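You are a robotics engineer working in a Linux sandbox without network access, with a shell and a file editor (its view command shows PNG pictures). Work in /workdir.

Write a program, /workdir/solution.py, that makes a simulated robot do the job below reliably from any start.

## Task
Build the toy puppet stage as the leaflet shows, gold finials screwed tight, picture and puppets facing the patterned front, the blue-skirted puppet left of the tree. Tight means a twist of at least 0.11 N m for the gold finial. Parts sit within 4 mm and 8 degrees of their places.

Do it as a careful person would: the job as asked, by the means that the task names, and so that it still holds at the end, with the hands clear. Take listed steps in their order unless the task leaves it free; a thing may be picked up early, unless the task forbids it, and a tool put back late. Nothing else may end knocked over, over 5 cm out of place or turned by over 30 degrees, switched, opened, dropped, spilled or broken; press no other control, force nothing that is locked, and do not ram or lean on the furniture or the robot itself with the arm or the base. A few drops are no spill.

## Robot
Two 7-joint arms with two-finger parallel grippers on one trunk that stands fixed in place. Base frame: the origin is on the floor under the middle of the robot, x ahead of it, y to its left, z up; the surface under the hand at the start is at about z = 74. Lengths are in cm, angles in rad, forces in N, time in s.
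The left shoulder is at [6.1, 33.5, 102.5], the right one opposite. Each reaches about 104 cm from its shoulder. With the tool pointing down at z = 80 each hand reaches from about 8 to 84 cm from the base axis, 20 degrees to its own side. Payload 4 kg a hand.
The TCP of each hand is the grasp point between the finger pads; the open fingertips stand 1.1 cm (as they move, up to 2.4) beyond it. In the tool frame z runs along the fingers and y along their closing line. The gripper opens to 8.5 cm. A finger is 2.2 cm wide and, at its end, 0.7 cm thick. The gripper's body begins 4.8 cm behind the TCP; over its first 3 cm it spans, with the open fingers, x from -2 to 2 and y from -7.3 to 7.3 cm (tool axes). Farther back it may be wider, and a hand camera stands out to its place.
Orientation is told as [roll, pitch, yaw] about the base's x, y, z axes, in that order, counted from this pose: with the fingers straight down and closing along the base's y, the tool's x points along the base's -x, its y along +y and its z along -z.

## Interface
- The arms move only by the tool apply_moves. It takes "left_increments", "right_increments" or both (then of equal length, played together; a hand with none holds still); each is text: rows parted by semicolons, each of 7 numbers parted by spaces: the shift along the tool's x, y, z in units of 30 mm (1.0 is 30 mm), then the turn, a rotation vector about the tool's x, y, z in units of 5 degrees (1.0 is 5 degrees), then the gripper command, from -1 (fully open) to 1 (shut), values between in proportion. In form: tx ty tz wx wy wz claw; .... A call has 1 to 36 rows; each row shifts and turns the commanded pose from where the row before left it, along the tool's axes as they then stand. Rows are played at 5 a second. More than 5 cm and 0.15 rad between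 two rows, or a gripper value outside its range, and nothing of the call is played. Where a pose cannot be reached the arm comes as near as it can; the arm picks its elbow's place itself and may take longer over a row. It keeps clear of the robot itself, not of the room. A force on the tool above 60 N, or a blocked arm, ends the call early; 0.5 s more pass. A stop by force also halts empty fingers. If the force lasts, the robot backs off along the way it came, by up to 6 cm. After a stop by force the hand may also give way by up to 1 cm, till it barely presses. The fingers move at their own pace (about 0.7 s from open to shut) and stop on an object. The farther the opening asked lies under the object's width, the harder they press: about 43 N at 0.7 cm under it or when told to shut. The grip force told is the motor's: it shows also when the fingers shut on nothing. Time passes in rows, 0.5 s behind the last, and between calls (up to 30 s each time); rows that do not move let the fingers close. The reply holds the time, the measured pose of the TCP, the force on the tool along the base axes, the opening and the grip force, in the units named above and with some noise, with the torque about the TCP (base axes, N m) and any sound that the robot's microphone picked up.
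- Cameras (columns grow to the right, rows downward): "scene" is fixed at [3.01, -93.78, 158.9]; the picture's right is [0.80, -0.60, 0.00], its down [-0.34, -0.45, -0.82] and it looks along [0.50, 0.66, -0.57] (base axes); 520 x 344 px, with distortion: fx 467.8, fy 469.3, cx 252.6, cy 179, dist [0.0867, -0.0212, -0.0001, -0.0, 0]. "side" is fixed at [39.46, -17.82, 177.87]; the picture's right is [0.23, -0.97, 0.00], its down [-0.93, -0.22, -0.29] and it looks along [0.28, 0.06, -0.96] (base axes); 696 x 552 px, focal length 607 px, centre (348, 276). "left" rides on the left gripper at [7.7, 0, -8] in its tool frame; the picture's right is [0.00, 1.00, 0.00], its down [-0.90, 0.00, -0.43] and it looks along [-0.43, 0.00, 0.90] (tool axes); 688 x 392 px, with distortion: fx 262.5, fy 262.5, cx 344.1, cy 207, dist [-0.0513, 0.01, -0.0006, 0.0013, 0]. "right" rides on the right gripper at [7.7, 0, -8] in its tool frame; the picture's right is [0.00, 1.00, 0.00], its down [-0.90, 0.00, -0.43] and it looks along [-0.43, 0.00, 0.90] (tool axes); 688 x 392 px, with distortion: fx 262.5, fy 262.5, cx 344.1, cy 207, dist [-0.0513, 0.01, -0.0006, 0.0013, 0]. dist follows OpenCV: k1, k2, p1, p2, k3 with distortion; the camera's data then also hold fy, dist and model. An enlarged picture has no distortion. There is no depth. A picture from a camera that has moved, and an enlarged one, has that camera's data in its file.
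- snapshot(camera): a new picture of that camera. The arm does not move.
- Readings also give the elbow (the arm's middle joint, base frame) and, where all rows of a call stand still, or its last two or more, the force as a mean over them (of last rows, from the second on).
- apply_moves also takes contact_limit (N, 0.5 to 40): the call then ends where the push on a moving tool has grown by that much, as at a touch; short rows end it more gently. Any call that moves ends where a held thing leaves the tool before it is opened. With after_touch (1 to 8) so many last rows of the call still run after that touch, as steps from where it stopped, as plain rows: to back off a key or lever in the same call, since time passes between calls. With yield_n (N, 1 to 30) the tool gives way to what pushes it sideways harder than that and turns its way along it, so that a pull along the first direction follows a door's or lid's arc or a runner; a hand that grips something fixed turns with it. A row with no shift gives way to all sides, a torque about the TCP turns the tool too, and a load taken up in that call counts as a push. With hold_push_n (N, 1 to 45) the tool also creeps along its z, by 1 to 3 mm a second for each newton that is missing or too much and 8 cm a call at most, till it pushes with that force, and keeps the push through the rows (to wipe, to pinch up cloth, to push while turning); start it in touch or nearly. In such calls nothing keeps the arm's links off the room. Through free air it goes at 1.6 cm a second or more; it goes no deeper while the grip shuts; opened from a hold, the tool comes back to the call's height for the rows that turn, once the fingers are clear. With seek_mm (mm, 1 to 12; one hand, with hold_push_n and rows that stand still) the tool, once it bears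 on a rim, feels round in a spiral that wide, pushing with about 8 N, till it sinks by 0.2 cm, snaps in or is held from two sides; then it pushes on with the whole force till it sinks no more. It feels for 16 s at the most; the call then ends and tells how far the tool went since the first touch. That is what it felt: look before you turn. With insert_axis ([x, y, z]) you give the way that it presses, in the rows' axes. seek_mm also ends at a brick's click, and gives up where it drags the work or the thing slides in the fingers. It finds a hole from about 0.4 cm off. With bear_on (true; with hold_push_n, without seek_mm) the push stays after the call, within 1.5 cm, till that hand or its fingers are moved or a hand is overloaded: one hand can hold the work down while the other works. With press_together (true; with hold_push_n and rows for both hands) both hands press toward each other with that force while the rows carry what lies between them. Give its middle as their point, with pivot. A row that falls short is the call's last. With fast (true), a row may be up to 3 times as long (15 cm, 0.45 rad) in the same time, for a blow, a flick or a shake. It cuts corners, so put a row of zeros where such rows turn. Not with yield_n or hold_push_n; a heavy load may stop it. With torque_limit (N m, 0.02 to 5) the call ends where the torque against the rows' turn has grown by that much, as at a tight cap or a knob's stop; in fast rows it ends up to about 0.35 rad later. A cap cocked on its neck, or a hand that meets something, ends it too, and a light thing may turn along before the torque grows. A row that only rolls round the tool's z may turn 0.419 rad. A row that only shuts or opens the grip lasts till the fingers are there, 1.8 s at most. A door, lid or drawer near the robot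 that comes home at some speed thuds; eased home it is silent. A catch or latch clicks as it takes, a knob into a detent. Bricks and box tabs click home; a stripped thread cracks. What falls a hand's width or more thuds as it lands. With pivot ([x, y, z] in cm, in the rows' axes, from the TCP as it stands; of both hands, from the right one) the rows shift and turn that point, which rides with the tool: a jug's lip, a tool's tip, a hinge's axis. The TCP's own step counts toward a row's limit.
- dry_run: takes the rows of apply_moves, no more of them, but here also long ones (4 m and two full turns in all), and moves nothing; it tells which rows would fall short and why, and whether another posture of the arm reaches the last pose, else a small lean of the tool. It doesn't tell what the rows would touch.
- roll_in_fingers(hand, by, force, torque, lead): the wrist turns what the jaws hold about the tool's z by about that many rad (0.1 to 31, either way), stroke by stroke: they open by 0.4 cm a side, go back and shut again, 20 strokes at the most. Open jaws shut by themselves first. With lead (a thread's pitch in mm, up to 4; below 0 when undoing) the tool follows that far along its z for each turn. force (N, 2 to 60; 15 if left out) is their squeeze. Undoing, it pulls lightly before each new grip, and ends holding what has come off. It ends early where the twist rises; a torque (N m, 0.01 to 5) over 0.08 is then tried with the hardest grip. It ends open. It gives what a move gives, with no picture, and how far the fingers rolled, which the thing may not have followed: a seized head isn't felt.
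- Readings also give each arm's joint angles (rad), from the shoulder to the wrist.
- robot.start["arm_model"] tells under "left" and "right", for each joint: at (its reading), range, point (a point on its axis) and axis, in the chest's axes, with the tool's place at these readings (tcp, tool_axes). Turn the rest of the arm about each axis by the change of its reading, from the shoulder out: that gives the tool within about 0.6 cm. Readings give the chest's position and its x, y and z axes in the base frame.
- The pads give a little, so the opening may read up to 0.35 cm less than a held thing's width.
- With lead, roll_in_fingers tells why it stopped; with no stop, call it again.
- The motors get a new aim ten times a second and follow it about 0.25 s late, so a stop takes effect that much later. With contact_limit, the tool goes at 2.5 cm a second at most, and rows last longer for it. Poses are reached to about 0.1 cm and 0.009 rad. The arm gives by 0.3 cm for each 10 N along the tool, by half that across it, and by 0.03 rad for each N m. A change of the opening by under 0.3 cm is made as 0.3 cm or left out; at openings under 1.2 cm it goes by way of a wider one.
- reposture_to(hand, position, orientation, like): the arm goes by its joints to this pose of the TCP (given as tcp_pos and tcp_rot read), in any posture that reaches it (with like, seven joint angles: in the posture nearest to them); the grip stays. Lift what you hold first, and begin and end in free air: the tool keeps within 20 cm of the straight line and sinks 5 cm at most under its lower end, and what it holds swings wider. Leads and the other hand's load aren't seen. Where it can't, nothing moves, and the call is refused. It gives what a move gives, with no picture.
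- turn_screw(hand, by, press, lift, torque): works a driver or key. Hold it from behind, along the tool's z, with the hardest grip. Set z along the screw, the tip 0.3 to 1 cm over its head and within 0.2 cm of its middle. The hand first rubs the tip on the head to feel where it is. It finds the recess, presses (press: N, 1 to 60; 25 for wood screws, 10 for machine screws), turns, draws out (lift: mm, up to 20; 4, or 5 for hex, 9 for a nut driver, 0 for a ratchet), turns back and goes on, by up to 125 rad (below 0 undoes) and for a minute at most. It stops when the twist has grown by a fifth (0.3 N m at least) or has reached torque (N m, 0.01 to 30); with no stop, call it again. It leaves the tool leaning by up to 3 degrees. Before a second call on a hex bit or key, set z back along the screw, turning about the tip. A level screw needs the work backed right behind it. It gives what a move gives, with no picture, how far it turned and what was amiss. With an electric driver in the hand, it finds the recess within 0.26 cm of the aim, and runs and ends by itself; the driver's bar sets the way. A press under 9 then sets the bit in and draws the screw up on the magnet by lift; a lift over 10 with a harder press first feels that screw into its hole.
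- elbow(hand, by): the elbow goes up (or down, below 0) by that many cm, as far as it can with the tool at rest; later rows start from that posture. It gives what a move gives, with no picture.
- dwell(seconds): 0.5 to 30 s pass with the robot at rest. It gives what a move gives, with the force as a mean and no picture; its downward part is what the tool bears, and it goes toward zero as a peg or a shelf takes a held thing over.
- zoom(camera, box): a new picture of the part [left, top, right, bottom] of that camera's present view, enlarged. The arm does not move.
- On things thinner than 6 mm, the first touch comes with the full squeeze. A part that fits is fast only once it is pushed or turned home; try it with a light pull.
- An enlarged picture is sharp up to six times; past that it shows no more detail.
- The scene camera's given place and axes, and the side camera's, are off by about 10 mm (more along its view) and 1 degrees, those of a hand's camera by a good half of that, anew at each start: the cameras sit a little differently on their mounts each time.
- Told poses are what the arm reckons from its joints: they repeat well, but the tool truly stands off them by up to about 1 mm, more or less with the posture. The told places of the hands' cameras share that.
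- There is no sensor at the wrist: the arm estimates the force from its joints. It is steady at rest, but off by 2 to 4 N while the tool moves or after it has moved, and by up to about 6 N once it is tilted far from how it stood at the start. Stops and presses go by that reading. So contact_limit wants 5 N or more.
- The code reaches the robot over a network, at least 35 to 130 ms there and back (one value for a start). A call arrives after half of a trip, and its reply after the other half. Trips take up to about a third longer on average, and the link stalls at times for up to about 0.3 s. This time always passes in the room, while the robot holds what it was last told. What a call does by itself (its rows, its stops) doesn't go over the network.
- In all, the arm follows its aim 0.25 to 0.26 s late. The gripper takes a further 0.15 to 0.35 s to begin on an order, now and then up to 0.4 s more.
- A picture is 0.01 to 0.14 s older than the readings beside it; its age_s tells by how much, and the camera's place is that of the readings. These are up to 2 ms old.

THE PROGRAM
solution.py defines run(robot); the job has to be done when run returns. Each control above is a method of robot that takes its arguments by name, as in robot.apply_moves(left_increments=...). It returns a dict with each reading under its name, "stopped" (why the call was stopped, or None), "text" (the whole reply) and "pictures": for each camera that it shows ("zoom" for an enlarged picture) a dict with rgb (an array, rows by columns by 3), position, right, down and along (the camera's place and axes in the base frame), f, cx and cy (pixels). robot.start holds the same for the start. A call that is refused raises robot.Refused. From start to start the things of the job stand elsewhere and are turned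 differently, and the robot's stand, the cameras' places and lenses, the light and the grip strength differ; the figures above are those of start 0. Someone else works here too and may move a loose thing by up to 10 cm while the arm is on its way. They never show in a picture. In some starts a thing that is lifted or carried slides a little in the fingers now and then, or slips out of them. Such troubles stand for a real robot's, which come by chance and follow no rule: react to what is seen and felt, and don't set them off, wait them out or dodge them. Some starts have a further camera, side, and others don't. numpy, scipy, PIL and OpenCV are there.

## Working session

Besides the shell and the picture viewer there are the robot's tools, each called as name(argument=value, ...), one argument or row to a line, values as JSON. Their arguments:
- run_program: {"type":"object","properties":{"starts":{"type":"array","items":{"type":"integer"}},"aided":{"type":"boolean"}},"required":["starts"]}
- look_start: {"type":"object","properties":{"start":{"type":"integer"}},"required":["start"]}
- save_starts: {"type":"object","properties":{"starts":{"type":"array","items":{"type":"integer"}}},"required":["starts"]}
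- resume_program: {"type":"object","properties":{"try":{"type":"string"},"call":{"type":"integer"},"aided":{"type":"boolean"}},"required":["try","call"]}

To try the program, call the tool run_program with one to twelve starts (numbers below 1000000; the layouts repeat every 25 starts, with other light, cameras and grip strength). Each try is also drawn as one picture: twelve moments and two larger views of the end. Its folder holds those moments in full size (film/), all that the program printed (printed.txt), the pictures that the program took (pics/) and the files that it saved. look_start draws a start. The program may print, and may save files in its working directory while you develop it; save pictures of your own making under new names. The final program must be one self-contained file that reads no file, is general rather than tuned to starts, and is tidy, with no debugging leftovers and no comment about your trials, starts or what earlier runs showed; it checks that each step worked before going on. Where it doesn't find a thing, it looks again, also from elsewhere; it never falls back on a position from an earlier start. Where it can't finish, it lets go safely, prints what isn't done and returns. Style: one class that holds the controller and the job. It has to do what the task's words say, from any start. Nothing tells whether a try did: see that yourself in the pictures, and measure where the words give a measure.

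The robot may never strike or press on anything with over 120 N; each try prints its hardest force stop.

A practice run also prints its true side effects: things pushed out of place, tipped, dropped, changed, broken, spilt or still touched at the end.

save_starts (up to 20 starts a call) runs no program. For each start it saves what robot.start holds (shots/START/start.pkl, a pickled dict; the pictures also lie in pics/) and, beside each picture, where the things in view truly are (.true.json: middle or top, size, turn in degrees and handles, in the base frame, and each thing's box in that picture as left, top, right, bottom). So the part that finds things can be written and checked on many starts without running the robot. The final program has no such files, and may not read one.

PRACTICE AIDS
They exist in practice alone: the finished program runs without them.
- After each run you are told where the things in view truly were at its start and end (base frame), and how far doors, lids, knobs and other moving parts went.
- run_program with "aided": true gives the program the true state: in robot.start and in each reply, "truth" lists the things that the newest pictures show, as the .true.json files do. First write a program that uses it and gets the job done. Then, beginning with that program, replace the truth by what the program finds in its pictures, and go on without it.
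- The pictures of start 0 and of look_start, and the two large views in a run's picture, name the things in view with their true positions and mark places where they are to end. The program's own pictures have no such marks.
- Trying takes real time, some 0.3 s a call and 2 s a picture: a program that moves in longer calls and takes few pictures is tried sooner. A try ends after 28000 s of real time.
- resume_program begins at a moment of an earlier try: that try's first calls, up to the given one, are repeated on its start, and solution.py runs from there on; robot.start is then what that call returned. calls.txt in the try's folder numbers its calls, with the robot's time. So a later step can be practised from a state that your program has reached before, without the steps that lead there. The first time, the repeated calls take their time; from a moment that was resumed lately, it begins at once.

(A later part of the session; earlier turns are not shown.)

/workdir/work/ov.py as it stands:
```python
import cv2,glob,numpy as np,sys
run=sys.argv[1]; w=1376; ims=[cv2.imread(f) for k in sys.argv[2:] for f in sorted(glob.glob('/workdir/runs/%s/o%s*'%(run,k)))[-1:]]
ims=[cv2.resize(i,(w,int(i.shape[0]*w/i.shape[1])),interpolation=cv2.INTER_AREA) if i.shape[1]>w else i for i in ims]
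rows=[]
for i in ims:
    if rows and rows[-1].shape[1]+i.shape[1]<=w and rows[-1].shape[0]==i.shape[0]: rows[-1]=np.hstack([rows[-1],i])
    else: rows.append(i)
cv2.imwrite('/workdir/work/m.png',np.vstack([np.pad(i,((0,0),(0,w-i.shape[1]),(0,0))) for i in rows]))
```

run_program(
  starts=[0,1,2,3],
  aided=true,
)

```text
start 0: the program ran to its end; ended at 388 s after 285 calls; force stops 0; side effects: stage finial1 is still touched; picture: runs/021_start0/film.png
truly, at the start (base frame, cm): stage floor middle [67.5, -11.0, 75.2], turned -99.0 degrees; grooved stage post middle [82.1, 26.4, 84.2], turned -86.0 degrees; black trestle middle [72.1, 25.8, 77.4], turned -86.0 degrees; grooved stage post middle [82.7, 16.4, 84.2], turned 94.0 degrees; black trestle middle [72.7, 15.8, 77.4], turned -86.0 degrees; painted backdrop middle [73.1, -47.1, 81.8], turned -101.0 degrees; carved gable middle [54.9, -4.1, 76.7], turned -99.0 degrees; green banana trunk middle [49.6, -32.6, 75.4], turned -107.0 degrees; blue-skirted little puppet middle [61.1, -52.9, 79.7], turned -101.0 degrees; leaf-shaped tree middle [64.4, -36.2, 80.0], turned -101.0 degrees; red-faced little puppet middle [62.6, -44.5, 79.7], turned -101.0 degrees; gold finial middle [54.9, 29.1, 75.5], turned -133.0 degrees; gold finial middle [60.1, 14.7, 75.5], turned -102.0 degrees
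truly, at the end (base frame, cm): stage floor middle [67.5, -11.0, 75.2], turned -99.0 degrees; grooved stage post middle [73.7, 0.7, 84.4], turned -99.0 degrees; black trestle middle [72.1, 25.8, 77.4], turned -86.0 degrees; grooved stage post middle [69.7, -24.0, 84.5], turned 81.0 degrees; black trestle middle [72.7, 15.8, 77.4], turned -86.0 degrees; painted backdrop middle [71.7, -11.6, 83.8], turned -99.0 degrees; carved gable middle [71.7, -11.7, 94.1], turned 81.0 degrees; green banana trunk middle [49.6, -32.6, 75.4], turned -107.0 degrees; blue-skirted little puppet middle [61.1, -52.9, 79.7], turned -101.0 degrees; leaf-shaped tree middle [64.3, -36.2, 80.0], turned -101.0 degrees; red-faced little puppet middle [62.6, -44.5, 79.7], turned -101.0 degrees; gold finial middle [54.9, 29.1, 75.5], turned -133.0 degrees; gold finial middle [69.6, -23.9, 95.0], turned -39.0 degrees; stage leaflet middle [92.9, -14.6, 87.3], turned -98.0 degrees; figure holder middle [67.2, -45.9, 75.1], turned -101.0 degrees; green paint tin middle [96.6, -50.2, 76.5], turned -99.0 degrees
 the tool got [] ('right', [0.5, -0.2, 1.6])
281  384.9     trial/<genexpr> right finial 0.83 fit 0.51 at [-0.01 -0.2  -0.16] [ 6. -1.  0.]
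281  384.9     trial/<genexpr> right finial 0.45 fit 0.19 at [0.1  0.64 0.02] [31. -5.  0.]
281  384.9     fit/measure right finial: fit 0.53 seen 10 moved [-0.02  0.01  0.02] [ 0.6 -0.1  0. ] err [-0.02 -0.07  0.1 ] yaw 30 tilt 1/6
281  384.9     fit/measure floor: fit 0.52 seen 1 moved [-0.02  0.08  0.  ] [-0.   0.  -0.1] err [-0.05  0.11 -0.03] yaw -0 tilt 0/0
281  384.9     fit/measure right post: fit 0.55 seen 9 moved [-0.04  0.09 -0.  ] [-0.1  0.   0.1] err [-0.11  0.1  -0.23] yaw 0 tilt 0/0
281  384.9    measure right right finial tips-mouths [[0.01, -0.01, -0.37]] part [  4.15 -12.43  17.37] [ 0.2 -0.3 90. ] force [0.5, -0.2, 1.6]
283  388.1      > apply_moves stopped in row 6 (right hand): the force on the tool changed by as much as was asked; the commanded pose now lies on the row's line, as far along as the tool got [] ('right', [0.4, -0.6, 1.1])
285  388.1     trial/<genexpr> right finial 0.77 fit 0.51 at [-0.01 -0.19 -0.19] [ 6. -1.  0.]
285  388.1     trial/<genexpr> right finial 0.74 fit 0.52 at [-0.04 -0.18 -0.2 ] [12. -2.  0.]
285  388.1     fit/measure right finial: fit 0.53 seen 9 moved [-0.01  0.04 -0.03] [ 1.2 -0.2  0. ] err [-0.05 -0.05  0.08] yaw 30 tilt 1/7
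285  388.1     fit/measure floor: fit 0.51 seen 1 moved [-0.01  0.05  0.  ] [-0.  0.  0.] err [-0.05  0.15 -0.03] yaw -0 tilt 0/0
285  388.1     fit/measure right post: fit 0.53 seen 9 moved [-0.    0.04  0.  ] [0.  0.  0.2] err [-0.11  0.14 -0.22] yaw 1 tilt 0/0
285  388.1    measure right right finial tips-mouths [[-0.0, -0.02, -0.4]] part [  4.14 -12.46  17.35] [ 0.3 -1.2 90. ] force [0.4, -0.6, 1.1]
Traceback (most recent call last):
  File "/workdir/work/devrun.py", line 101, in guarded
    try: f(*a)
         ~^^^^
  File "/workdir/work/stage.py", line 1729, in build
    self.install(self.parts[name])
    ~~~~~~~~~~~~^^^^^^^^^^^^^^^^^^
  File "/workdir/work/devrun.py", line 74, in g
    try: r=f(s,*a,**k)
           ~^^^^^^^^^^
  File "/workdir/work/stage.py", line 1717, in install
    self.lower(hand, part)
    ~~~~~~~~~~^^^^^^^^^^^^
  File "/workdir/work/devrun.py", line 74, in g
    try: r=f(s,*a,**k)
           ~^^^^^^^^^^
  File "/workdir/work/stage.py", line 1633, in lower
    raise RuntimeError(f"the {part.name} would not go home")
RuntimeError: the right finial would not go home
285  388.1  end: cpu 35 s, real 564 s, mem 182 MB

start 1: the program ran to its end; ended at 346 s after 280 calls; force stops 0; side effects: none; picture: runs/021_start1/film.png
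truly, at the start (base frame, cm): stage floor middle [67.5, -11.0, 75.2], turned -99.0 degrees; grooved stage post middle [83.2, 17.2, 84.2], turned -119.0 degrees; black trestle middle [74.4, 22.1, 77.4], turned -119.0 degrees; grooved stage post middle [78.3, 8.5, 84.2], turned 61.0 degrees; black trestle middle [69.6, 13.4, 77.4], turned -119.0 degrees; painted backdrop middle [68.0, -43.5, 81.8], turned -92.0 degrees; carved gable middle [56.1, -4.7, 76.7], turned -106.0 degrees; green banana trunk middle [47.4, -32.0, 75.4], turned -102.0 degrees; blue-skirted little puppet middle [57.0, -51.1, 79.7], turned -92.0 degrees; leaf-shaped tree middle [57.7, -34.1, 80.0], turned -92.0 degrees; red-faced little puppet middle [57.3, -42.6, 79.7], turned -92.0 degrees; gold finial middle [67.6, 27.5, 75.5], turned -78.0 degrees; gold finial middle [56.5, 21.8, 75.5], turned -81.0 degrees; figure holder middle [62.0, -43.3, 75.1], turned -92.0 degrees; post holder middle [75.9, 15.5, 75.1], turned -119.0 degrees
truly, at the end (base frame, cm): stage floor middle [67.5, -11.1, 75.2], turned -99.0 degrees; grooved stage post middle [73.7, 0.6, 84.5], turned -99.0 degrees; black trestle middle [74.4, 22.1, 77.4], turned -119.0 degrees; grooved stage post middle [69.6, -24.1, 84.4], turned 81.0 degrees; black trestle middle [69.6, 13.4, 77.4], turned -119.0 degrees; painted backdrop middle [71.6, -11.7, 83.8], turned -99.0 degrees; carved gable middle [71.7, -11.7, 94.1], turned 81.0 degrees; green banana trunk middle [47.4, -32.0, 75.4], turned -102.0 degrees; blue-skirted little puppet middle [57.0, -51.1, 79.7], turned -92.0 degrees; leaf-shaped tree middle [57.7, -34.1, 80.0], turned -92.0 degrees; red-faced little puppet middle [57.3, -42.6, 79.7], turned -92.0 degrees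; gold finial middle [67.6, 27.5, 75.5], turned -78.0 degrees; gold finial middle [56.5, 21.8, 75.5], turned -81.0 degrees; stage leaflet middle [92.1, -14.4, 87.3], turned -95.0 degrees; post holder middle [75.9, 15.5, 75.1], turned -119.0 degrees; figure holder middle [62.0, -43.3, 75.1], turned -92.0 degrees
5] err [ 0.07 -0.13  0.28] yaw -0 tilt 2/0
271  337.0     fit/measure left post: fit 0.50 seen 41 moved [-0.2   0.15 -0.02] [-0.1 -0.   0.1] err [ 0.18 -0.11  0.7 ] yaw -1 tilt 3/3
271  337.0     fit/measure right post: fit 0.65 seen 53 moved [-0.01  0.04  0.05] [ 0.1 -0.2  1.1] err [ 0.13 -0.16 -0.18] yaw 1 tilt 3/3
271  337.0    measure right gable tips-mouths [[0.11, -0.15, -3.06], [0.05, 0.13, -0.82]] part [ 4.3  -0.12 15.88] [-5.3 -1.8  0.1] force [0.5, 2.9, 1.5]
271  337.0   lower right gable
276  340.8     trial/<genexpr> gable 1.35 fit 0.71 at [-0.05  0.04 -0.  ] [ 1. -2. -0.]
276  340.8     trial/<genexpr> gable 1.37 fit 0.70 at [-0.06  0.06 -0.  ] [ 1. -2. -0.]
276  340.8     fit/measure gable: fit 0.72 seen 95 moved [-0.01  0.04  0.03] [ 0.9 -0.4 -0. ] err [ 0.18 -0.12 -0.12] yaw -0 tilt 1/1
276  340.8     fit/measure floor: fit 0.04 seen 1 moved [-0.05 -0.01 -0.01] [-0.1 -0.2  0.1] err [ 0.02 -0.15  0.26] yaw -0 tilt 2/0
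276  340.8     fit/measure left post: fit 0.49 seen 42 moved [-0.13  0.04 -0.02] [-0.  -0.3 -0.1] err [ 0.15 -0.07  0.68] yaw -1 tilt 3/3
276  340.8     fit/measure right post: fit 0.69 seen 50 moved [-0.06 -0.03  0.02] [ 0.1 -0.3  0.3] err [ 0.07 -0.09 -0.16] yaw 1 tilt 3/3
276  340.8    measure right gable tips-mouths [[0.11, -0.14, -3.02], [0.09, 0.1, -2.62]] part [ 4.29 -0.16 15.  ] [-1.2  0.2  0.1] force [1.8, 3.7, 3.1]
276  340.8   release right
277  343.5    set_jaws right 2.70 -> 2.67 [1.1, 0.9, 0.1]
280  346.2    fit/check gable: fit 0.72 seen 156 moved [0.12 0.69 0.08] [0.1 0.6 0.3] err [-0.1  -0.33  0.36] yaw 0 tilt 1/0
280  346.2    fit/check floor: fit 0.81 seen 154 moved [ 0.03  0.04 -0.05] [-0.4  0.2  0.3] err [ 0.05 -0.11  0.21] yaw -0 tilt 2/0
Traceback (most recent call last):
  File "/workdir/work/devrun.py", line 101, in guarded
    try: f(*a)
         ~^^^^
  File "/workdir/work/stage.py", line 1729, in build
    self.install(self.parts[name])
    ~~~~~~~~~~~~^^^^^^^^^^^^^^^^^^
  File "/workdir/work/devrun.py", line 74, in g
    try: r=f(s,*a,**k)
           ~^^^^^^^^^^
  File "/workdir/work/stage.py", line 1719, in install
    self.check(part, part.use.short)
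    ~~~~~~~~~~^^^^^^^^^^^^^^^^^^^^^^
  File "/workdir/work/devrun.py", line 74, in g
    try: r=f(s,*a,**k)
           ~^^^^^^^^^^
  File "/workdir/work/stage.py", line 1653, in check
    raise RuntimeError(f"the {part.name} does not sit in its place")
RuntimeError: the gable does not sit in its place
280  346.2  end: cpu 34 s, real 538 s, mem 180 MB

start 2: the program ran to its end; ended at 162 s after 121 calls; force stops 0; side effects: none; picture: runs/021_start2/film.png
truly, at the start (base frame, cm): stage floor middle [67.5, -11.0, 75.2], turned -99.0 degrees; grooved stage post middle [82.8, 21.0, 84.2], turned -104.0 degrees; black trestle middle [73.1, 23.5, 77.4], turned -104.0 degrees; grooved stage post middle [80.3, 11.3, 84.2], turned 76.0 degrees; black trestle middle [70.7, 13.8, 77.4], turned -104.0 degrees; painted backdrop middle [70.7, -47.9, 81.8], turned -102.0 degrees; carved gable middle [52.7, -5.1, 76.7], turned -99.0 degrees; green banana trunk middle [47.5, -32.6, 75.4], turned -107.0 degrees; blue-skirted little puppet middle [58.6, -53.5, 79.7], turned -102.0 degrees; leaf-shaped tree middle [62.1, -36.8, 80.0], turned -102.0 degrees; red-faced little puppet middle [60.3, -45.1, 79.7], turned -102.0 degrees; gold finial middle [61.9, 26.4, 75.5], turned -77.0 degrees; gold finial middle [54.9, 23.7, 75.5], turned -93.0 degrees; post holder middle [76.3, 17.5, 75.1], turned -104.0 degrees
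truly, at the end (base frame, cm): stage floor middle [67.5, -11.0, 75.2], turned -99.0 degrees; grooved stage post middle [73.7, 0.7, 84.4], turned -100.0 degrees; black trestle middle [73.1, 23.5, 77.4], turned -104.0 degrees; grooved stage post middle [69.7, -24.0, 84.4], turned 81.0 degrees; black trestle middle [70.7, 13.8, 77.4], turned -104.0 degrees; painted backdrop middle [70.7, -47.9, 81.8], turned -102.0 degrees; carved gable middle [52.7, -5.1, 76.7], turned -99.0 degrees; green banana trunk middle [47.5, -32.6, 75.4], turned -107.0 degrees; blue-skirted little puppet middle [58.6, -53.5, 79.7], turned -102.0 degrees; leaf-shaped tree middle [62.1, -36.8, 80.0], turned -102.0 degrees; red-faced little puppet middle [60.3, -45.1, 79.7], turned -102.0 degrees; gold finial middle [61.9, 26.4, 75.5], turned -77.0 degrees; gold finial middle [54.9, 23.7, 75.5], turned -93.0 degrees; figure holder middle [64.8, -46.6, 75.1], turned -102.0 degrees; post holder middle [76.3, 17.5, 75.1], turned -104.0 degrees; yellow paint tin middle [93.1, -56.3, 76.5], turned -59.0 degrees
[ 4.17 12.55  1.1 ] [ -0.4   0.2 179.4] force [-0.4, -1.4, 2.0]
110  148.1   lower left left post
114  151.9     trial/<genexpr> left post 1.24 fit 0.68 at [-0.09  0.06 -0.03] [-1. -0. -0.]
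114  151.9     trial/<genexpr> left post 1.21 fit 0.68 at [-0.11  0.09 -0.05] [-1. -0. -0.]
114  151.9     fit/measure left post: fit 0.67 seen 85 moved [-0.04  0.01 -0.03] [-0.4 -0.   0.1] err [-0.12 -0.   -0.01] yaw 1 tilt 0/0
114  151.9     fit/measure floor: fit 0.81 seen 86 moved [-0.03 -0.02  0.  ] [0.  0.  0.1] err [-0.13 -0.03 -0.12] yaw -0 tilt 0/0
114  151.9    measure left left post tips-mouths [[0.03, 0.03, -1.6]] part [ 4.23 12.53  0.1 ] [ -0.3   0.3 179.9] force [-1.6, -0.4, 4.9]
114  151.9   release left
115  153.8    set_jaws left 3.40 -> 3.35 [0.8, -2.5, 1.4]
118  156.7    fit/check left post: fit 0.74 seen 96 moved [ 0.06 -0.06  0.01] [0.2 0.  0.2] err [-0.06 -0.06  0.01] yaw 1 tilt 0/0
118  156.7    fit/check floor: fit 0.83 seen 88 moved [0.04 0.   0.  ] [-0.  0. -0.] err [-0.09 -0.03 -0.11] yaw -0 tilt 0/0
118  156.7   check left post off (array([-0.04, -0.01,  0.11]), array([0. , 0.1, 0.1]))
118  156.7  install backdrop
118  156.7   pick backdrop
118  156.7    choose_grip backdrop right cost 2.4 at [ 0.   0.6 13.7] z [ 0.    0.5  -0.87] x [-0.   0.9  0.5]
121  162.0    fit/spot figure holder: fit 0.73 seen 112 moved [-0.18  0.9  -0.01] [-0.2  0.3  0.6] err [ 0.11  0.38 -0.11] yaw -1 tilt 0/0
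121  162.0    fit/spot backdrop: fit 0.29 seen 303 moved [ 0.18  0.96 -0.03] [ 0.1  1.6 -2. ] err [ 0.37  0.38 -0.13] yaw -3 tilt 2/0
Traceback (most recent call last):
  File "/workdir/work/devrun.py", line 101, in guarded
    try: f(*a)
         ~^^^^
  File "/workdir/work/stage.py", line 1729, in build
    self.install(self.parts[name])
    ~~~~~~~~~~~~^^^^^^^^^^^^^^^^^^
  File "/workdir/work/devrun.py", line 74, in g
    try: r=f(s,*a,**k)
           ~^^^^^^^^^^
  File "/workdir/work/stage.py", line 1713, in install
    hand = self.pick(part)
  File "/workdir/work/devrun.py", line 74, in g
    try: r=f(s,*a,**k)
           ~^^^^^^^^^^
  File "/workdir/work/stage.py", line 1520, in pick
    goal = self.reach_for(hand, part, grip, plan.stance)
  File "/workdir/work/stage.py", line 1507, in reach_for
    self.spot(hand, part)
    ~~~~~~~~~^^^^^^^^^^^^
  File "/workdir/work/stage.py", line 1495, in spot
    raise RuntimeError(f"the {part.name} is not where it was")
RuntimeError: the backdrop is not where it was
121  162.0  end: cpu 19 s, real 236 s, mem 158 MB

start 3: the program ran to its end; ended at 700 s after 433 calls; force stops 0; side effects: none; picture: runs/021_start3/film.png
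truly, at the start (base frame, cm): stage floor middle [67.5, -11.0, 75.2], turned -99.0 degrees; grooved stage post middle [80.1, 28.9, 84.2], turned -74.0 degrees; black trestle middle [70.4, 26.1, 77.4], turned -74.0 degrees; grooved stage post middle [82.8, 19.3, 84.2], turned 106.0 degrees; black trestle middle [73.2, 16.5, 77.4], turned -74.0 degrees; painted backdrop middle [73.3, -47.1, 81.8], turned -89.0 degrees; carved gable middle [59.6, 0.3, 76.7], turned -117.0 degrees; green banana trunk middle [48.4, -30.2, 75.4], turned -100.0 degrees; blue-skirted little puppet middle [62.8, -55.2, 79.7], turned -89.0 degrees; leaf-shaped tree middle [62.5, -38.2, 80.0], turned -89.0 degrees; red-faced little puppet middle [62.6, -46.7, 79.7], turned -89.0 degrees; gold finial middle [57.1, 13.1, 75.5], turned -127.0 degrees; gold finial middle [55.3, 25.4, 75.5], turned -66.0 degrees; figure holder middle [67.4, -47.1, 75.1], turned -89.0 degrees
truly, at the end (base frame, cm): stage floor middle [67.6, -11.0, 75.2], turned -99.0 degrees; grooved stage post middle [73.7, 0.6, 84.5], turned -99.0 degrees; black trestle middle [70.4, 26.1, 77.4], turned -74.0 degrees; grooved stage post middle [69.7, -24.0, 84.4], turned 77.0 degrees; black trestle middle [73.2, 16.5, 77.4], turned -74.0 degrees; painted backdrop middle [71.7, -11.7, 83.8], turned -99.0 degrees; carved gable middle [71.7, -11.6, 94.1], turned 81.0 degrees; green banana trunk middle [48.4, -30.2, 75.4], turned -100.0 degrees; blue-skirted little puppet middle [62.8, -55.2, 79.7], turned -89.0 degrees; leaf-shaped tree middle [62.5, -38.2, 80.0], turned -89.0 degrees; red-faced little puppet middle [62.6, -46.7, 79.7], turned -89.0 degrees; gold finial middle [69.7, -24.1, 94.4], turned -144.0 degrees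; gold finial middle [55.3, 25.4, 75.5], turned -66.0 degrees; stage leaflet middle [92.7, -11.0, 87.3], turned -97.0 degrees; post holder middle [76.1, 22.6, 75.1], turned -74.0 degrees; figure holder middle [67.4, -47.1, 75.1], turned -89.0 degrees
674.1    twist right -0.100 force [-0.5, 0.5, 0.3] torque [-0.04, -0.08, -0.1] open 2.52 grip 18.6
413  675.1    set_jaws right 3.50 -> 3.53 [-0.7, 0.5, 0.3]
414  676.2    twist right -0.070 force [-0.6, 0.4, 0.3] torque [-0.03, -0.07, -0.07] open 3.53 grip 0.0
416  678.8    set_jaws right 2.10 -> 2.52 [-0.8, -0.8, -2.4]
417  679.8      > apply_moves stopped in row 2 (right hand): the torque grew by the amount asked; the commanded pose is now the measured one [] ('right', [-1.1, 1.1, -0.6])
418  681.0    twist right -0.150 force [-1.1, 0.8, -0.7] torque [0.01, -0.25, -0.15] open 2.57 grip 20.3
419  682.2    set_jaws right 3.50 -> 3.53 [-1.4, 0.3, -0.7]
420  683.3    twist right -0.070 force [-1.3, 0.3, -0.7] torque [-0.04, -0.21, -0.07] open 3.53 grip 0.1
422  685.9    set_jaws right 2.10 -> 2.57 [-0.7, 1.1, -2.1]
423  686.9      > apply_moves stopped in row 2 (right hand): the torque grew by the amount asked; the commanded pose is now the measured one [] ('right', [0.2, 1.0, 0.2])
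424  688.0    twist right -0.180 force [0.3, 0.7, 0.1] torque [0.2, 0.02, -0.18] open 2.57 grip 19.8
425  689.2    set_jaws right 3.50 -> 3.53 [0.1, 0.1, 0.2]
426  690.4    twist right -0.140 force [0.1, 0.0, 0.2] torque [0.15, 0.06, -0.14] open 3.53 grip 0.1
428  692.8    set_jaws right 2.10 -> 2.57 [-2.3, -0.4, -0.5]
429  694.5      > apply_moves stopped in row 4 (right hand): the torque grew by the amount asked; the commanded pose is now the measured one [] ('right', [0.1, -0.6, -0.7])
430  695.6    twist right -0.110 force [0.1, 0.1, -0.9] torque [0.08, 0.2, -0.11] open 2.52 grip 19.4
431  697.0    set_jaws right 3.50 -> 3.53 [0.4, -0.3, -1.6]
432  698.1    twist right -0.110 force [0.4, -0.2, -1.6] torque [0.11, 0.11, -0.11] open 3.53 grip 0.1
Traceback (most recent call last):
  File "/workdir/work/devrun.py", line 101, in guarded
    try: f(*a)
         ~^^^^
  File "/workdir/work/stage.py", line 1729, in build
    self.install(self.parts[name])
    ~~~~~~~~~~~~^^^^^^^^^^^^^^^^^^
  File "/workdir/work/devrun.py", line 74, in g
    try: r=f(s,*a,**k)
           ~^^^^^^^^^^
  File "/workdir/work/stage.py", line 1721, in install
    self.screw(part)
    ~~~~~~~~~~^^^^^^
  File "/workdir/work/devrun.py", line 74, in g
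    try: r=f(s,*a,**k)
           ~^^^^^^^^^^
  File "/workdir/work/stage.py", line 1708, in screw
    raise RuntimeError(f"the {part.name} does not get tight")
RuntimeError: the right finial does not get tight
433  699.8  end: cpu 37 s, real 1013 s, mem 171 MB
```

```bash
cd /workdir/runs; cut -c1-200 021_start3/printed.txt | grep -v "trial/\|floor: fit" | sed -n 1,20p; echo ...; cut -c1-170 021_start3/printed.txt | sed -n '/screw right/,$p' | head -90
```

```text
  0    0.0  find 
  7   23.4   guesses floor 1.64 0.77 (67.8 -11.5 171) | 1.27 0.55 (67.2 -14.8 171) | 1.17 0.52 (68.7 -6.1 -9)
 19   40.1  park left
 25   59.4  unwind right
 25   59.4   park right
 29   76.5  park right
 30   79.8  find 
 34   90.7   guesses leaflet 1.27 0.79 (82.5 -10.0 -7) | 0.57 0.24 (94.8 -19.6 55) | 0.53 0.30 (92.8 1.2 149)
 36   90.7   fit/search leaflet: fit 0.75 seen 296 moved [ 0.4  -0.01  0.02] [-0.3  0.  -1.2] (no truth)
 36   90.7   guesses figure holder 1.37 0.63 (67.0 -47.1 1) | 1.35 0.64 (67.1 -47.1 1) | 1.04 0.45 (74.2 26.7 16)
 38   90.7   fit/search figure holder: fit 0.80 seen 87 moved [ 0.35 -0.32 -0.01] [-0.1  0.1 -0.4] (no truth)
 38   90.7   guesses post holder 1.50 0.70 (75.7 22.5 16) | 1.49 0.69 (75.7 22.5 16) | 1.21 0.54 (76.5 23.0 106)
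 40   90.7   fit/search post holder: fit 0.55 seen 102 moved [ 0.7   0.36 -0.02] [ 0.1 -0.  -0. ] (no truth)
 40   90.7   guesses gable 1.47 0.75 (59.4 0.3 153) | 0.95 0.53 (61.4 4.2 153) | 0.29 0.19 (87.7 -53.1 180)
 42   90.7   fit/search gable: fit 0.82 seen 162 moved [-0.04  0.06 -0.01] [-0.  -0.1  0. ] err [-0.27  0.02  0.02] yaw -0 tilt 0/0
 42   90.7   guesses trunk 1.68 0.82 (48.1 -30.2 170) | 0.97 0.48 (48.6 -27.2 170) | 0.55 0.30 (44.9 -41.2 160)
 44   90.7   fit/search trunk: fit 0.84 seen 101 moved [ 0.02 -0.06  0.  ] [ 0.1 -0.   0. ] err [-0.27 -0.06  0.03] yaw -0 tilt 0/0
 44   90.7   guesses right finial 1.49 0.77 (56.8 13.0 -44) | 1.47 0.78 (55.0 25.3 -34) | 0.51 0.37 (91.1 -56.0 -57)
 46   90.7   fit/search right finial: fit 0.56 seen 18 moved [ 0.12  0.08 -0.01] [-0.  -0.   2.3] err [-0.21  0.02 -0.04] yaw -5 tilt 0/0
 46   90.7   guesses left finial 1.47 0.78 (55.0 25.3 -34) | 0.70 0.55 (93.4 -55.3 -68) | 0.51 0.37 (91.1 -56.0 -57)
...
299  418.6   screw right finial
299  418.6    choose_stroke right finial right n 31 z [ 0.  0. -1.]
302  422.0    fit/spot floor: fit 0.79 seen 117 moved [0.04 0.42 0.02] [ 0.1 -0.  -0.2] err [-0.3   0.04 -0.18] yaw -0 tilt 1/0
302  422.0    fit/spot right finial: fit 0.58 seen 16 moved [ 0.03  0.24 -0.02] [ 0.2 -0.1 -0.2] err [-0.09  0.11 -0.23] yaw 3 tilt 0/0
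305  424.3    fit/spot floor: fit 0.79 seen 103 moved [0.05 0.04 0.03] [ 0.1  0.  -0. ] err [-0.25  0.09 -0.15] yaw -0 tilt 1/0
305  424.3    fit/spot right finial: fit 0.59 seen 13 moved [ 0.12 -0.03  0.02] [ 0.1  0.1 -0. ] err [ 0.03  0.08 -0.21] yaw 3 tilt 0/0
308  430.3    set_jaws right 2.10 -> 2.52 [-2.5, -0.2, -0.9]
310  439.5    twist right -0.099 force [-0.6, -0.4, -1.4] torque [0.27, 0.02, -0.1] open 2.52 grip 19.6
311  440.7    set_jaws right 3.50 -> 3.48 [-1.3, 0.1, -0.3]
312  441.8    twist right -0.119 force [-1.3, 0.0, -0.2] torque [0.16, -0.12, -0.12] open 3.48 grip 0.0
314  450.5    set_jaws right 2.10 -> 2.57 [-2.3, 0.9, -0.5]
315  457.6      > apply_moves stopped in row 27 (right hand): the torque grew by the amount asked; the commanded pose is now the measured one [] ('right', [-1.2, -0.4, -1
316  458.7    twist right 0.099 force [-1.2, -0.3, -1.5] torque [0.13, -0.16, 0.1] open 2.57 grip 19.8
317  459.9    set_jaws right 3.50 -> 3.53 [0.1, 1.0, -2.3]
318  461.1    twist right 0.110 force [0.1, 1.0, -2.3] torque [-0.05, 0.04, 0.11] open 3.53 grip 0.0
320  468.5    set_jaws right 2.10 -> 2.52 [-2.0, 0.4, -1.4]
322  477.6    twist right -0.128 force [-1.6, -1.5, -1.5] torque [0.23, -0.13, -0.13] open 2.52 grip 19.7
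323  478.9    set_jaws right 3.50 -> 3.53 [-1.5, -1.7, -1.6]
324  480.0    twist right -0.138 force [-1.5, -1.6, -1.6] torque [0.25, -0.14, -0.14] open 3.53 grip 0.2
326  488.4    set_jaws right 2.10 -> 2.57 [-0.4, -0.6, -1.3]
328  496.3    twist right -0.100 force [-1.4, -0.3, -2.0] torque [-0.06, 0.05, -0.1] open 2.57 grip 19.4
329  497.6    set_jaws right 3.50 -> 3.53 [-1.2, 0.3, -2.1]
330  498.7    twist right -0.150 force [-1.2, 0.3, -2.1] torque [-0.03, -0.17, -0.15] open 3.53 grip 0.0
332  507.1    set_jaws right 2.10 -> 2.52 [0.6, 0.2, 0.9]
333  510.7      > apply_moves stopped in row 11 (right hand): the torque grew by the amount asked; the commanded pose is now the measured one [] ('right', [-0.4, -0.1, 1.
334  511.8    twist right 0.030 force [-0.5, -0.2, 1.1] torque [0.01, -0.11, 0.03] open 2.52 grip 18.7
335  513.0    set_jaws right 3.50 -> 3.53 [-0.4, 0.1, 1.0]
336  514.2    twist right 0.030 force [-0.4, 0.1, 1.0] torque [0.01, -0.1, 0.03] open 3.53 grip 0.0
338  518.6    set_jaws right 2.10 -> 2.52 [0.9, 1.1, -1.4]
340  526.5    twist right -0.120 force [-1.7, 0.0, -0.4] torque [0.07, -0.12, -0.12] open 2.52 grip 19.3
341  527.8    set_jaws right 3.50 -> 3.53 [-1.6, -0.3, -0.3]
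342  528.9    twist right -0.120 force [-1.5, -0.4, -0.4] torque [0.05, -0.13, -0.12] open 3.53 grip 0.1
344  536.9    set_jaws right 2.10 -> 2.57 [-0.9, 1.4, -0.8]
346  545.6    twist right -0.150 force [-0.6, 0.2, -1.0] torque [0.01, 0.04, -0.15] open 2.57 grip 19.4
347  547.5    set_jaws right 3.50 -> 3.53 [-1.8, 1.7, 0.2]
348  548.7    twist right -0.131 force [-1.8, 1.6, 0.2] torque [-0.23, -0.19, -0.13] open 3.53 grip 0.0
350  556.9    set_jaws right 2.10 -> 2.52 [-0.9, -0.8, -0.4]
351  560.5      > apply_moves stopped in row 16 (right hand): the torque grew by the amount asked; the commanded pose is now the measured one [] ('right', [0.7, 0.0, -1.7
352  561.7    twist right -0.010 force [0.7, -0.1, -1.7] torque [0.11, 0.09, -0.01] open 2.52 grip 19.2
353  562.9    set_jaws right 3.50 -> 3.53 [0.8, -0.2, -1.6]
354  564.0    twist right 0.000 force [0.8, -0.2, -1.6] torque [0.1, 0.09, 0.0] open 3.53 grip 0.1
356  569.0    set_jaws right 2.10 -> 2.52 [-0.5, -0.6, -0.4]
357  570.7      > apply_moves stopped in row 4 (right hand): the torque grew by the amount asked; the commanded pose is now the measured one [] ('right', [-0.1, -0.2, -0.
358  571.8    twist right -0.010 force [-0.1, -0.3, -0.9] torque [0.06, -0.06, -0.01] open 2.52 grip 19.5
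359  573.0    set_jaws right 3.50 -> 3.53 [-0.1, -0.4, -0.9]
360  574.1    twist right 0.000 force [-0.1, -0.3, -0.9] torque [0.05, -0.05, 0.0] open 3.53 grip 0.1
362  577.0    set_jaws right 2.10 -> 2.57 [-0.3, -0.6, -1.1]
364  585.7    twist right -0.060 force [-1.8, -0.7, 0.2] torque [0.07, -0.07, -0.06] open 2.57 grip 19.9
365  587.6    set_jaws right 3.50 -> 3.53 [-1.0, 0.7, -0.2]
366  588.8    twist right -0.040 force [-1.0, 0.6, -0.1] torque [-0.13, -0.11, -0.04] open 3.53 grip 0.0
368  597.0    set_jaws right 2.10 -> 2.52 [-1.0, -0.3, -0.2]
370  605.8    twist right -0.149 force [-2.3, -0.1, -1.4] torque [0.0, -0.36, -0.15] open 2.52 grip 18.7
371  607.8    set_jaws right 3.50 -> 3.53 [-1.2, 1.9, -1.2]
372  608.9    twist right -0.169 force [-1.2, 1.8, -1.3] torque [-0.3, -0.25, -0.17] open 3.53 grip 0.0
374  617.5    set_jaws right 2.10 -> 2.57 [-1.4, -0.3, -0.7]
375  622.2      > apply_moves stopped in row 17 (right hand): the torque grew by the amount asked; the commanded pose is now the measured one [] ('right', [0.6, 1.1, -0.7
376  623.3    twist right -0.140 force [0.6, 0.7, -0.8] torque [0.04, 0.08, -0.14] open 2.52 grip 20.1
377  624.5    set_jaws right 3.50 -> 3.55 [0.6, 0.4, -0.8]
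378  625.6    twist right -0.110 force [0.5, 0.4, -0.8] torque [0.04, 0.07, -0.11] open 3.55 grip 0.1
380  631.2    set_jaws right 2.10 -> 2.57 [-0.1, 0.7, 2.9]
381  632.6      > apply_moves stopped in row 3 (right hand): the torque grew by the amount asked; the commanded pose is now the measured one [] ('right', [-0.8, 1.4, -1.0
382  633.7    twist right -0.070 force [-0.7, 1.2, -1.8] torque [-0.23, -0.1, -0.07] open 2.52 grip 19.1
383  634.9    set_jaws right 3.50 -> 3.53 [-0.7, 1.1, -1.8]
384  636.0    twist right -0.030 force [-0.8, 1.1, -1.7] torque [-0.2, -0.09, -0.03] open 3.53 grip 0.1
386  638.8    set_jaws right 2.10 -> 2.57 [-0.4, 0.6, 0.1]
387  640.1      > apply_moves stopped in row 3 (right hand): the torque grew by the amount asked; the commanded pose is now the measured one [] ('right', [-1.2, 0.4, -1.3
388  641.2    twist right -0.040 force [-1.3, 0.5, -1.5] torque [0.02, -0.16, -0.04] open 2.52 grip 19.4
389  642.5    set_jaws right 3.50 -> 3.53 [-1.4, -0.2, -1.6]
390  643.6    twist right -0.001 force [-1.5, -0.2, -1.6] torque [0.02, -0.18, 0.0] open 3.53 grip 0.0
392  646.2    set_jaws right 2.10 -> 2.57 [-1.0, 0.3, 0.0]
393  650.2      > apply_moves stopped in row 13 (right hand): the torque grew by the amount asked; the commanded pose is now the measured one [] ('right', [-0.6, 0.0, -0.
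394  651.3    twist right -0.150 force [-0.6, -0.1, -0.9] torque [0.08, -0.02, -0.15] open 2.57 grip 18.6
395  652.5    set_jaws right 3.50 -> 3.53 [-0.6, 0.0, -0.9]
396  653.6    twist right -0.120 force [-0.5, 0.0, -0.9] torque [0.07, -0.01, -0.12] open 3.53 grip 0.1
398  658.0    set_jaws right 2.10 -> 2.52 [0.5, 0.5, 0.2]
399  659.0      > apply_moves stopped in row 2 (right hand): the torque grew by the amount asked; the commanded pose is now the measured one [] ('right', [-0.9, 0.9, -0.7
400  660.1    twist right -0.080 force [-1.0, 0.4, -0.6] torque [0.01, -0.14, -0.08] open 2.57 grip 19.2
401  661.4    set_jaws right 3.50 -> 3.55 [-1.1, 0.5, -0.7]
402  662.5    twist right -0.020 force [-1.1, 0.5, -0.7] torque [-0.02, -0.12, -0.02] open 3.55 grip 0.1
404  664.9    set_jaws right 2.10 -> 2.52 [-1.0, 1.7, -0.2]
405  665.9      > apply_moves stopped in row 2 (right hand): the torque grew by the amount asked; the commanded pose is now the measured one [] ('right', [-1.3, 0.7, -1.7
406  667.0    twist right -0.150 force [-1.3, 0.6, -1.6] torque [0.0, -0.14, -0.15] open 2.57 grip 20.4
407  668.1    set_jaws right 3.50 -> 3.53 [-1.5, 0.4, -1.7]
408  669.2    twist right -0.070 force [-1.5, 0.4, -1.6] torque [-0.01, -0.12, -0.07] open 3.53 grip 0.1
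410  671.6    set_jaws right 2.10 -> 2.52 [-1.4, 0.3, 0.7]
411  673.0      > apply_moves stopped in row 3 (right hand): the torque grew by the amount asked; the commanded pose is now the measured one [] ('right', [-0.6, -0.1, 0.2
412  674.1    twist right -0.100 force [-0.5, 0.5, 0.3] torque [-0.04, -0.08, -0.1] open 2.52 grip 18.6
413  675.1    set_jaws right 3.50 -> 3.53 [-0.7, 0.5, 0.3]
414  676.2    twist right -0.070 force [-0.6, 0.4, 0.3] torque [-0.03, -0.07, -0.07] open 3.53 grip 0.0
416  678.8    set_jaws right 2.10 -> 2.52 [-0.8, -0.8, -2.4]
```

```bash
cd /workdir/runs; cut -c1-170 021_start0/printed.txt | sed -n '/install right finial/,/278 /p' | head -50; cd ../work; ls ../runs/021_start0/o2[5-8]*
```

```text
233  298.8  install right finial
233  298.8   pick right finial
233  298.8    choose_grip right finial right cost 3.2 at [-0.4  0.   3. ] z [ 0.26  0.   -0.97] x [-1.   0.  -0.3]
234  301.5    park left
237  315.1    guesses right finial 1.33 0.61 (60.2 14.9 -77)
237  315.1    fit/spot right finial: fit 0.55 seen 9 moved [ 0.03  0.08 -0.03] [ 0. -0. -2.] err [ 0.09  0.26 -0.2 ] yaw -67 tilt 0/0
239  318.6    guesses right finial 1.34 0.67 (60.4 14.8 -127)
239  318.6    fit/spot right finial: fit 0.65 seen 9 moved [ 0.05  0.01 -0.04] [ 0.  -0.  -2.2] err [ 0.39  0.08 -0.27] yaw 63 tilt 0/0
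250  348.5    set_jaws right 0.00 -> 2.55 [-0.6, -1.7, 0.5]
254  358.0    watch left az 90 el 29 d 29
256  358.0    trial/<genexpr> right finial 1.59 fit 0.70 at [-0.16 -2.11 -0.54] [-1. -0.  0.]
256  358.0    trial/<genexpr> right finial 1.62 fit 0.71 at [-0.17 -2.27 -0.59] [-6.  0.  0.]
256  358.0    fit/measure right finial: fit 0.54 seen 19 moved [-0.14 -0.55  0.29] [-18.    1.3   0.3] err [-0.02 -0.05  0.09] yaw 27 tilt 18/3
256  358.0    fit/measure floor: fit 0.76 seen 38 moved [ 0.02  0.05 -0.03] [ 0.1 -0.   0.1] err [ 0.05 -0.09 -0.09] yaw -0 tilt 0/0
256  358.0    fit/measure right post: fit 0.70 seen 15 moved [ 0.06 -0.02 -0.04] [ 0.4 -0.   0.5] err [-0.02 -0.08 -0.06] yaw 0 tilt 0/0
256  358.0   measure right right finial tips-mouths [[-0.35, -1.12, 3.22]] part [  3.89 -13.72  21.03] [-15.2  12.6  89.3] force [-1.6, -0.5, 1.5]
256  358.0   enter right right finial
263  367.6     watch left az 135 el 14 d 30
265  367.6     trial/<genexpr> right finial 1.26 fit 0.65 at [ 0.14 -0.48 -0.39] [15. -2.  0.]
265  367.6     trial/<genexpr> right finial 1.24 fit 0.65 at [ 0.05 -0.08 -0.26] [21. -2.  0.]
265  367.6     fit/measure right finial: fit 0.63 seen 29 moved [ 0.08 -0.28 -0.29] [19.9 -1.   0. ] err [ 0.09 -0.33 -0.18] yaw 26 tilt 20/15
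265  367.6     fit/measure floor: fit 0.50 seen 29 moved [-0.06 -0.11  0.02] [0.5 0.2 0.2] err [-0.   -0.2  -0.05] yaw -0 tilt 1/0
265  367.6     fit/measure right post: fit 0.66 seen 28 moved [ 0.05 -0.22 -0.11] [0.8 0.1 0.6] err [ 0.02 -0.22 -0.12] yaw 0 tilt 1/0
265  367.6    measure right right finial tips-mouths [[0.01, 0.44, 0.43]] part [  4.24 -12.15  18.23] [ 16.7 -13.8  89. ] force [-1.9, -1.3, 0.4]
273  377.9     trial/<genexpr> right finial 0.75 fit 0.55 at [ 0.08  0.06 -0.06] [ 2. -0.  1.]
273  377.9     trial/<genexpr> right finial 0.95 fit 0.55 at [-0.02  0.15  0.05] [10. -2.  0.]
273  377.9     fit/measure right finial: fit 0.52 seen 9 moved [-0.02  0.01  0.09] [-0.8  0.1 -0. ] err [-0.01 -0.23  0.05] yaw 27 tilt 9/5
273  377.9     fit/measure floor: fit 0.70 seen 7 moved [-0.01  0.15  0.01] [-0.1 -0.  -0.1] err [-0.01 -0.05 -0.04] yaw -0 tilt 0/0
273  377.9     fit/measure right post: fit 0.50 seen 9 moved [-0.07  0.23  0.  ] [-0.4 -0.2 -0.1] err [-0.05  0.01 -0.22] yaw 1 tilt 0/0
273  377.9    measure right right finial tips-mouths [[-0.01, 0.07, -0.31]] part [  4.15 -12.41  17.46] [ 6.7 -7.4 90.2] force [-1.1, 0.0, 1.1]
273  377.9   lower right right finial
275  382.0      > apply_moves stopped in row 5 (right hand): the force on the tool changed by as much as was asked; the commanded pose now lies on the row's line, as far 
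277  382.0     trial/<genexpr> right finial 0.77 fit 0.51 at [ 0.01 -0.14 -0.1 ] [ 5. -1.  0.]
277  382.0     trial/<genexpr> right finial 0.61 fit 0.38 at [-0.05 -0.12 -0.22] [23. -4.  0.]
277  382.0     fit/measure right finial: fit 0.51 seen 9 moved [-0.01  0.06  0.08] [-0.3  0.1 -0. ] err [-0.04 -0.04  0.1 ] yaw 30 tilt 0/7
277  382.0     fit/measure floor: fit 0.42 seen 1 moved [-0.01  0.08  0.  ] [-0.  0. -0.] err [-0.02  0.02 -0.03] yaw -0 tilt 0/0
277  382.0     fit/measure right post: fit 0.55 seen 8 moved [-0.02  0.1  -0.01] [-0.1 -0.   0.1] err [-0.07  0.1  -0.13] yaw 0 tilt 0/0
277  382.0    measure right right finial tips-mouths [[0.07, -0.08, -0.38]] part [  4.21 -12.53  17.38] [-0.9  0.3 90.2] force [-0.5, -0.1, 1.4]
279  384.9      > apply_moves stopped in row 5 (right hand): the force on the tool changed by as much as was asked; the commanded pose now lies on the row's line, as far 
281  384.9     trial/<genexpr> right finial 0.83 fit 0.51 at [-0.01 -0.2  -0.16] [ 6. -1.  0.]
281  384.9     trial/<genexpr> right finial 0.45 fit 0.19 at [0.1  0.64 0.02] [31. -5.  0.]
281  384.9     fit/measure right finial: fit 0.53 seen 10 moved [-0.02  0.01  0.02] [ 0.6 -0.1  0. ] err [-0.02 -0.07  0.1 ] yaw 30 tilt 1/6
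281  384.9     fit/measure floor: fit 0.52 seen 1 moved [-0.02  0.08  0.  ] [-0.   0.  -0.1] err [-0.05  0.11 -0.03] yaw -0 tilt 0/0
281  384.9     fit/measure right post: fit 0.55 seen 9 moved [-0.04  0.09 -0.  ] [-0.1  0.   0.1] err [-0.11  0.1  -0.23] yaw 0 tilt 0/0
281  384.9    measure right right finial tips-mouths [[0.01, -0.01, -0.37]] part [  4.15 -12.43  17.37] [ 0.2 -0.3 90. ] force [0.5, -0.2, 1.6]
283  388.1      > apply_moves stopped in row 6 (right hand): the force on the tool changed by as much as was asked; the commanded pose now lies on the row's line, as far 
285  388.1     trial/<genexpr> right finial 0.77 fit 0.51 at [-0.01 -0.19 -0.19] [ 6. -1.  0.]
285  388.1     trial/<genexpr> right finial 0.74 fit 0.52 at [-0.04 -0.18 -0.2 ] [12. -2.  0.]
285  388.1     fit/measure right finial: fit 0.53 seen 9 moved [-0.01  0.04 -0.03] [ 1.2 -0.2  0. ] err [-0.05 -0.05  0.08] yaw 30 tilt 1/7
285  388.1     fit/measure floor: fit 0.51 seen 1 moved [-0.01  0.05  0.  ] [-0.  0.  0.] err [-0.05  0.15 -0.03] yaw -0 tilt 0/0
../runs/021_start0/o256_measure_right_finial.jpg
../runs/021_start0/o265_measure_right_finial.jpg
../runs/021_start0/o273_measure_right_finial.jpg
../runs/021_start0/o277_measure_right_finial.jpg
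../runs/021_start0/o281_measure_right_finial.jpg
../runs/021_start0/o285_measure_right_finial.jpg
```

```bash
cd /workdir/work; python ov.py 021_start0 256 273
```

```text
(no output)
```

View /workdir/work/m.png

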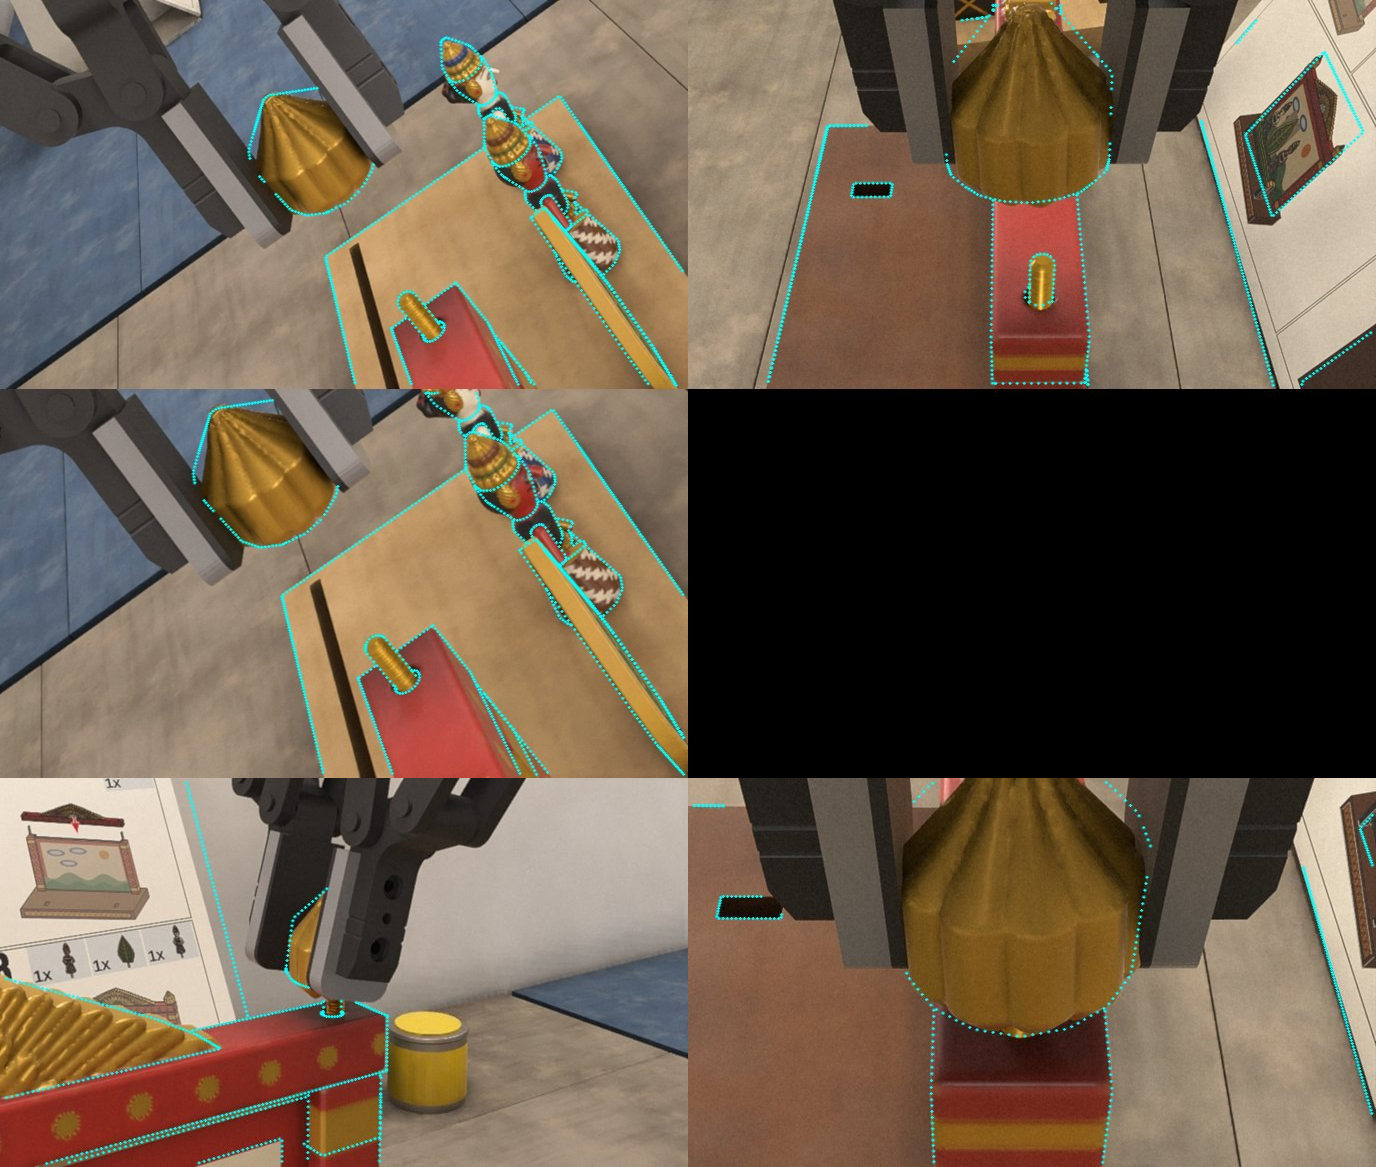

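```bash
cd /workdir/work; ls ../runs/021_start3/o2[5-9]* ../runs/021_start3/o30*; python ov.py 021_start3 299 305
```

```text
../runs/021_start3/o256_measure_gable.jpg
../runs/021_start3/o260_check_gable.jpg
../runs/021_start3/o263_spot_right_finial.jpg
../runs/021_start3/o265_spot_right_finial.jpg
../runs/021_start3/o274_measure_right_finial.jpg
../runs/021_start3/o283_measure_right_finial.jpg
../runs/021_start3/o290_measure_right_finial.jpg
../runs/021_start3/o295_measure_right_finial.jpg
../runs/021_start3/o299_check_right_finial.jpg
../runs/021_start3/o302_spot_floor.jpg
../runs/021_start3/o305_spot_floor.jpg
```

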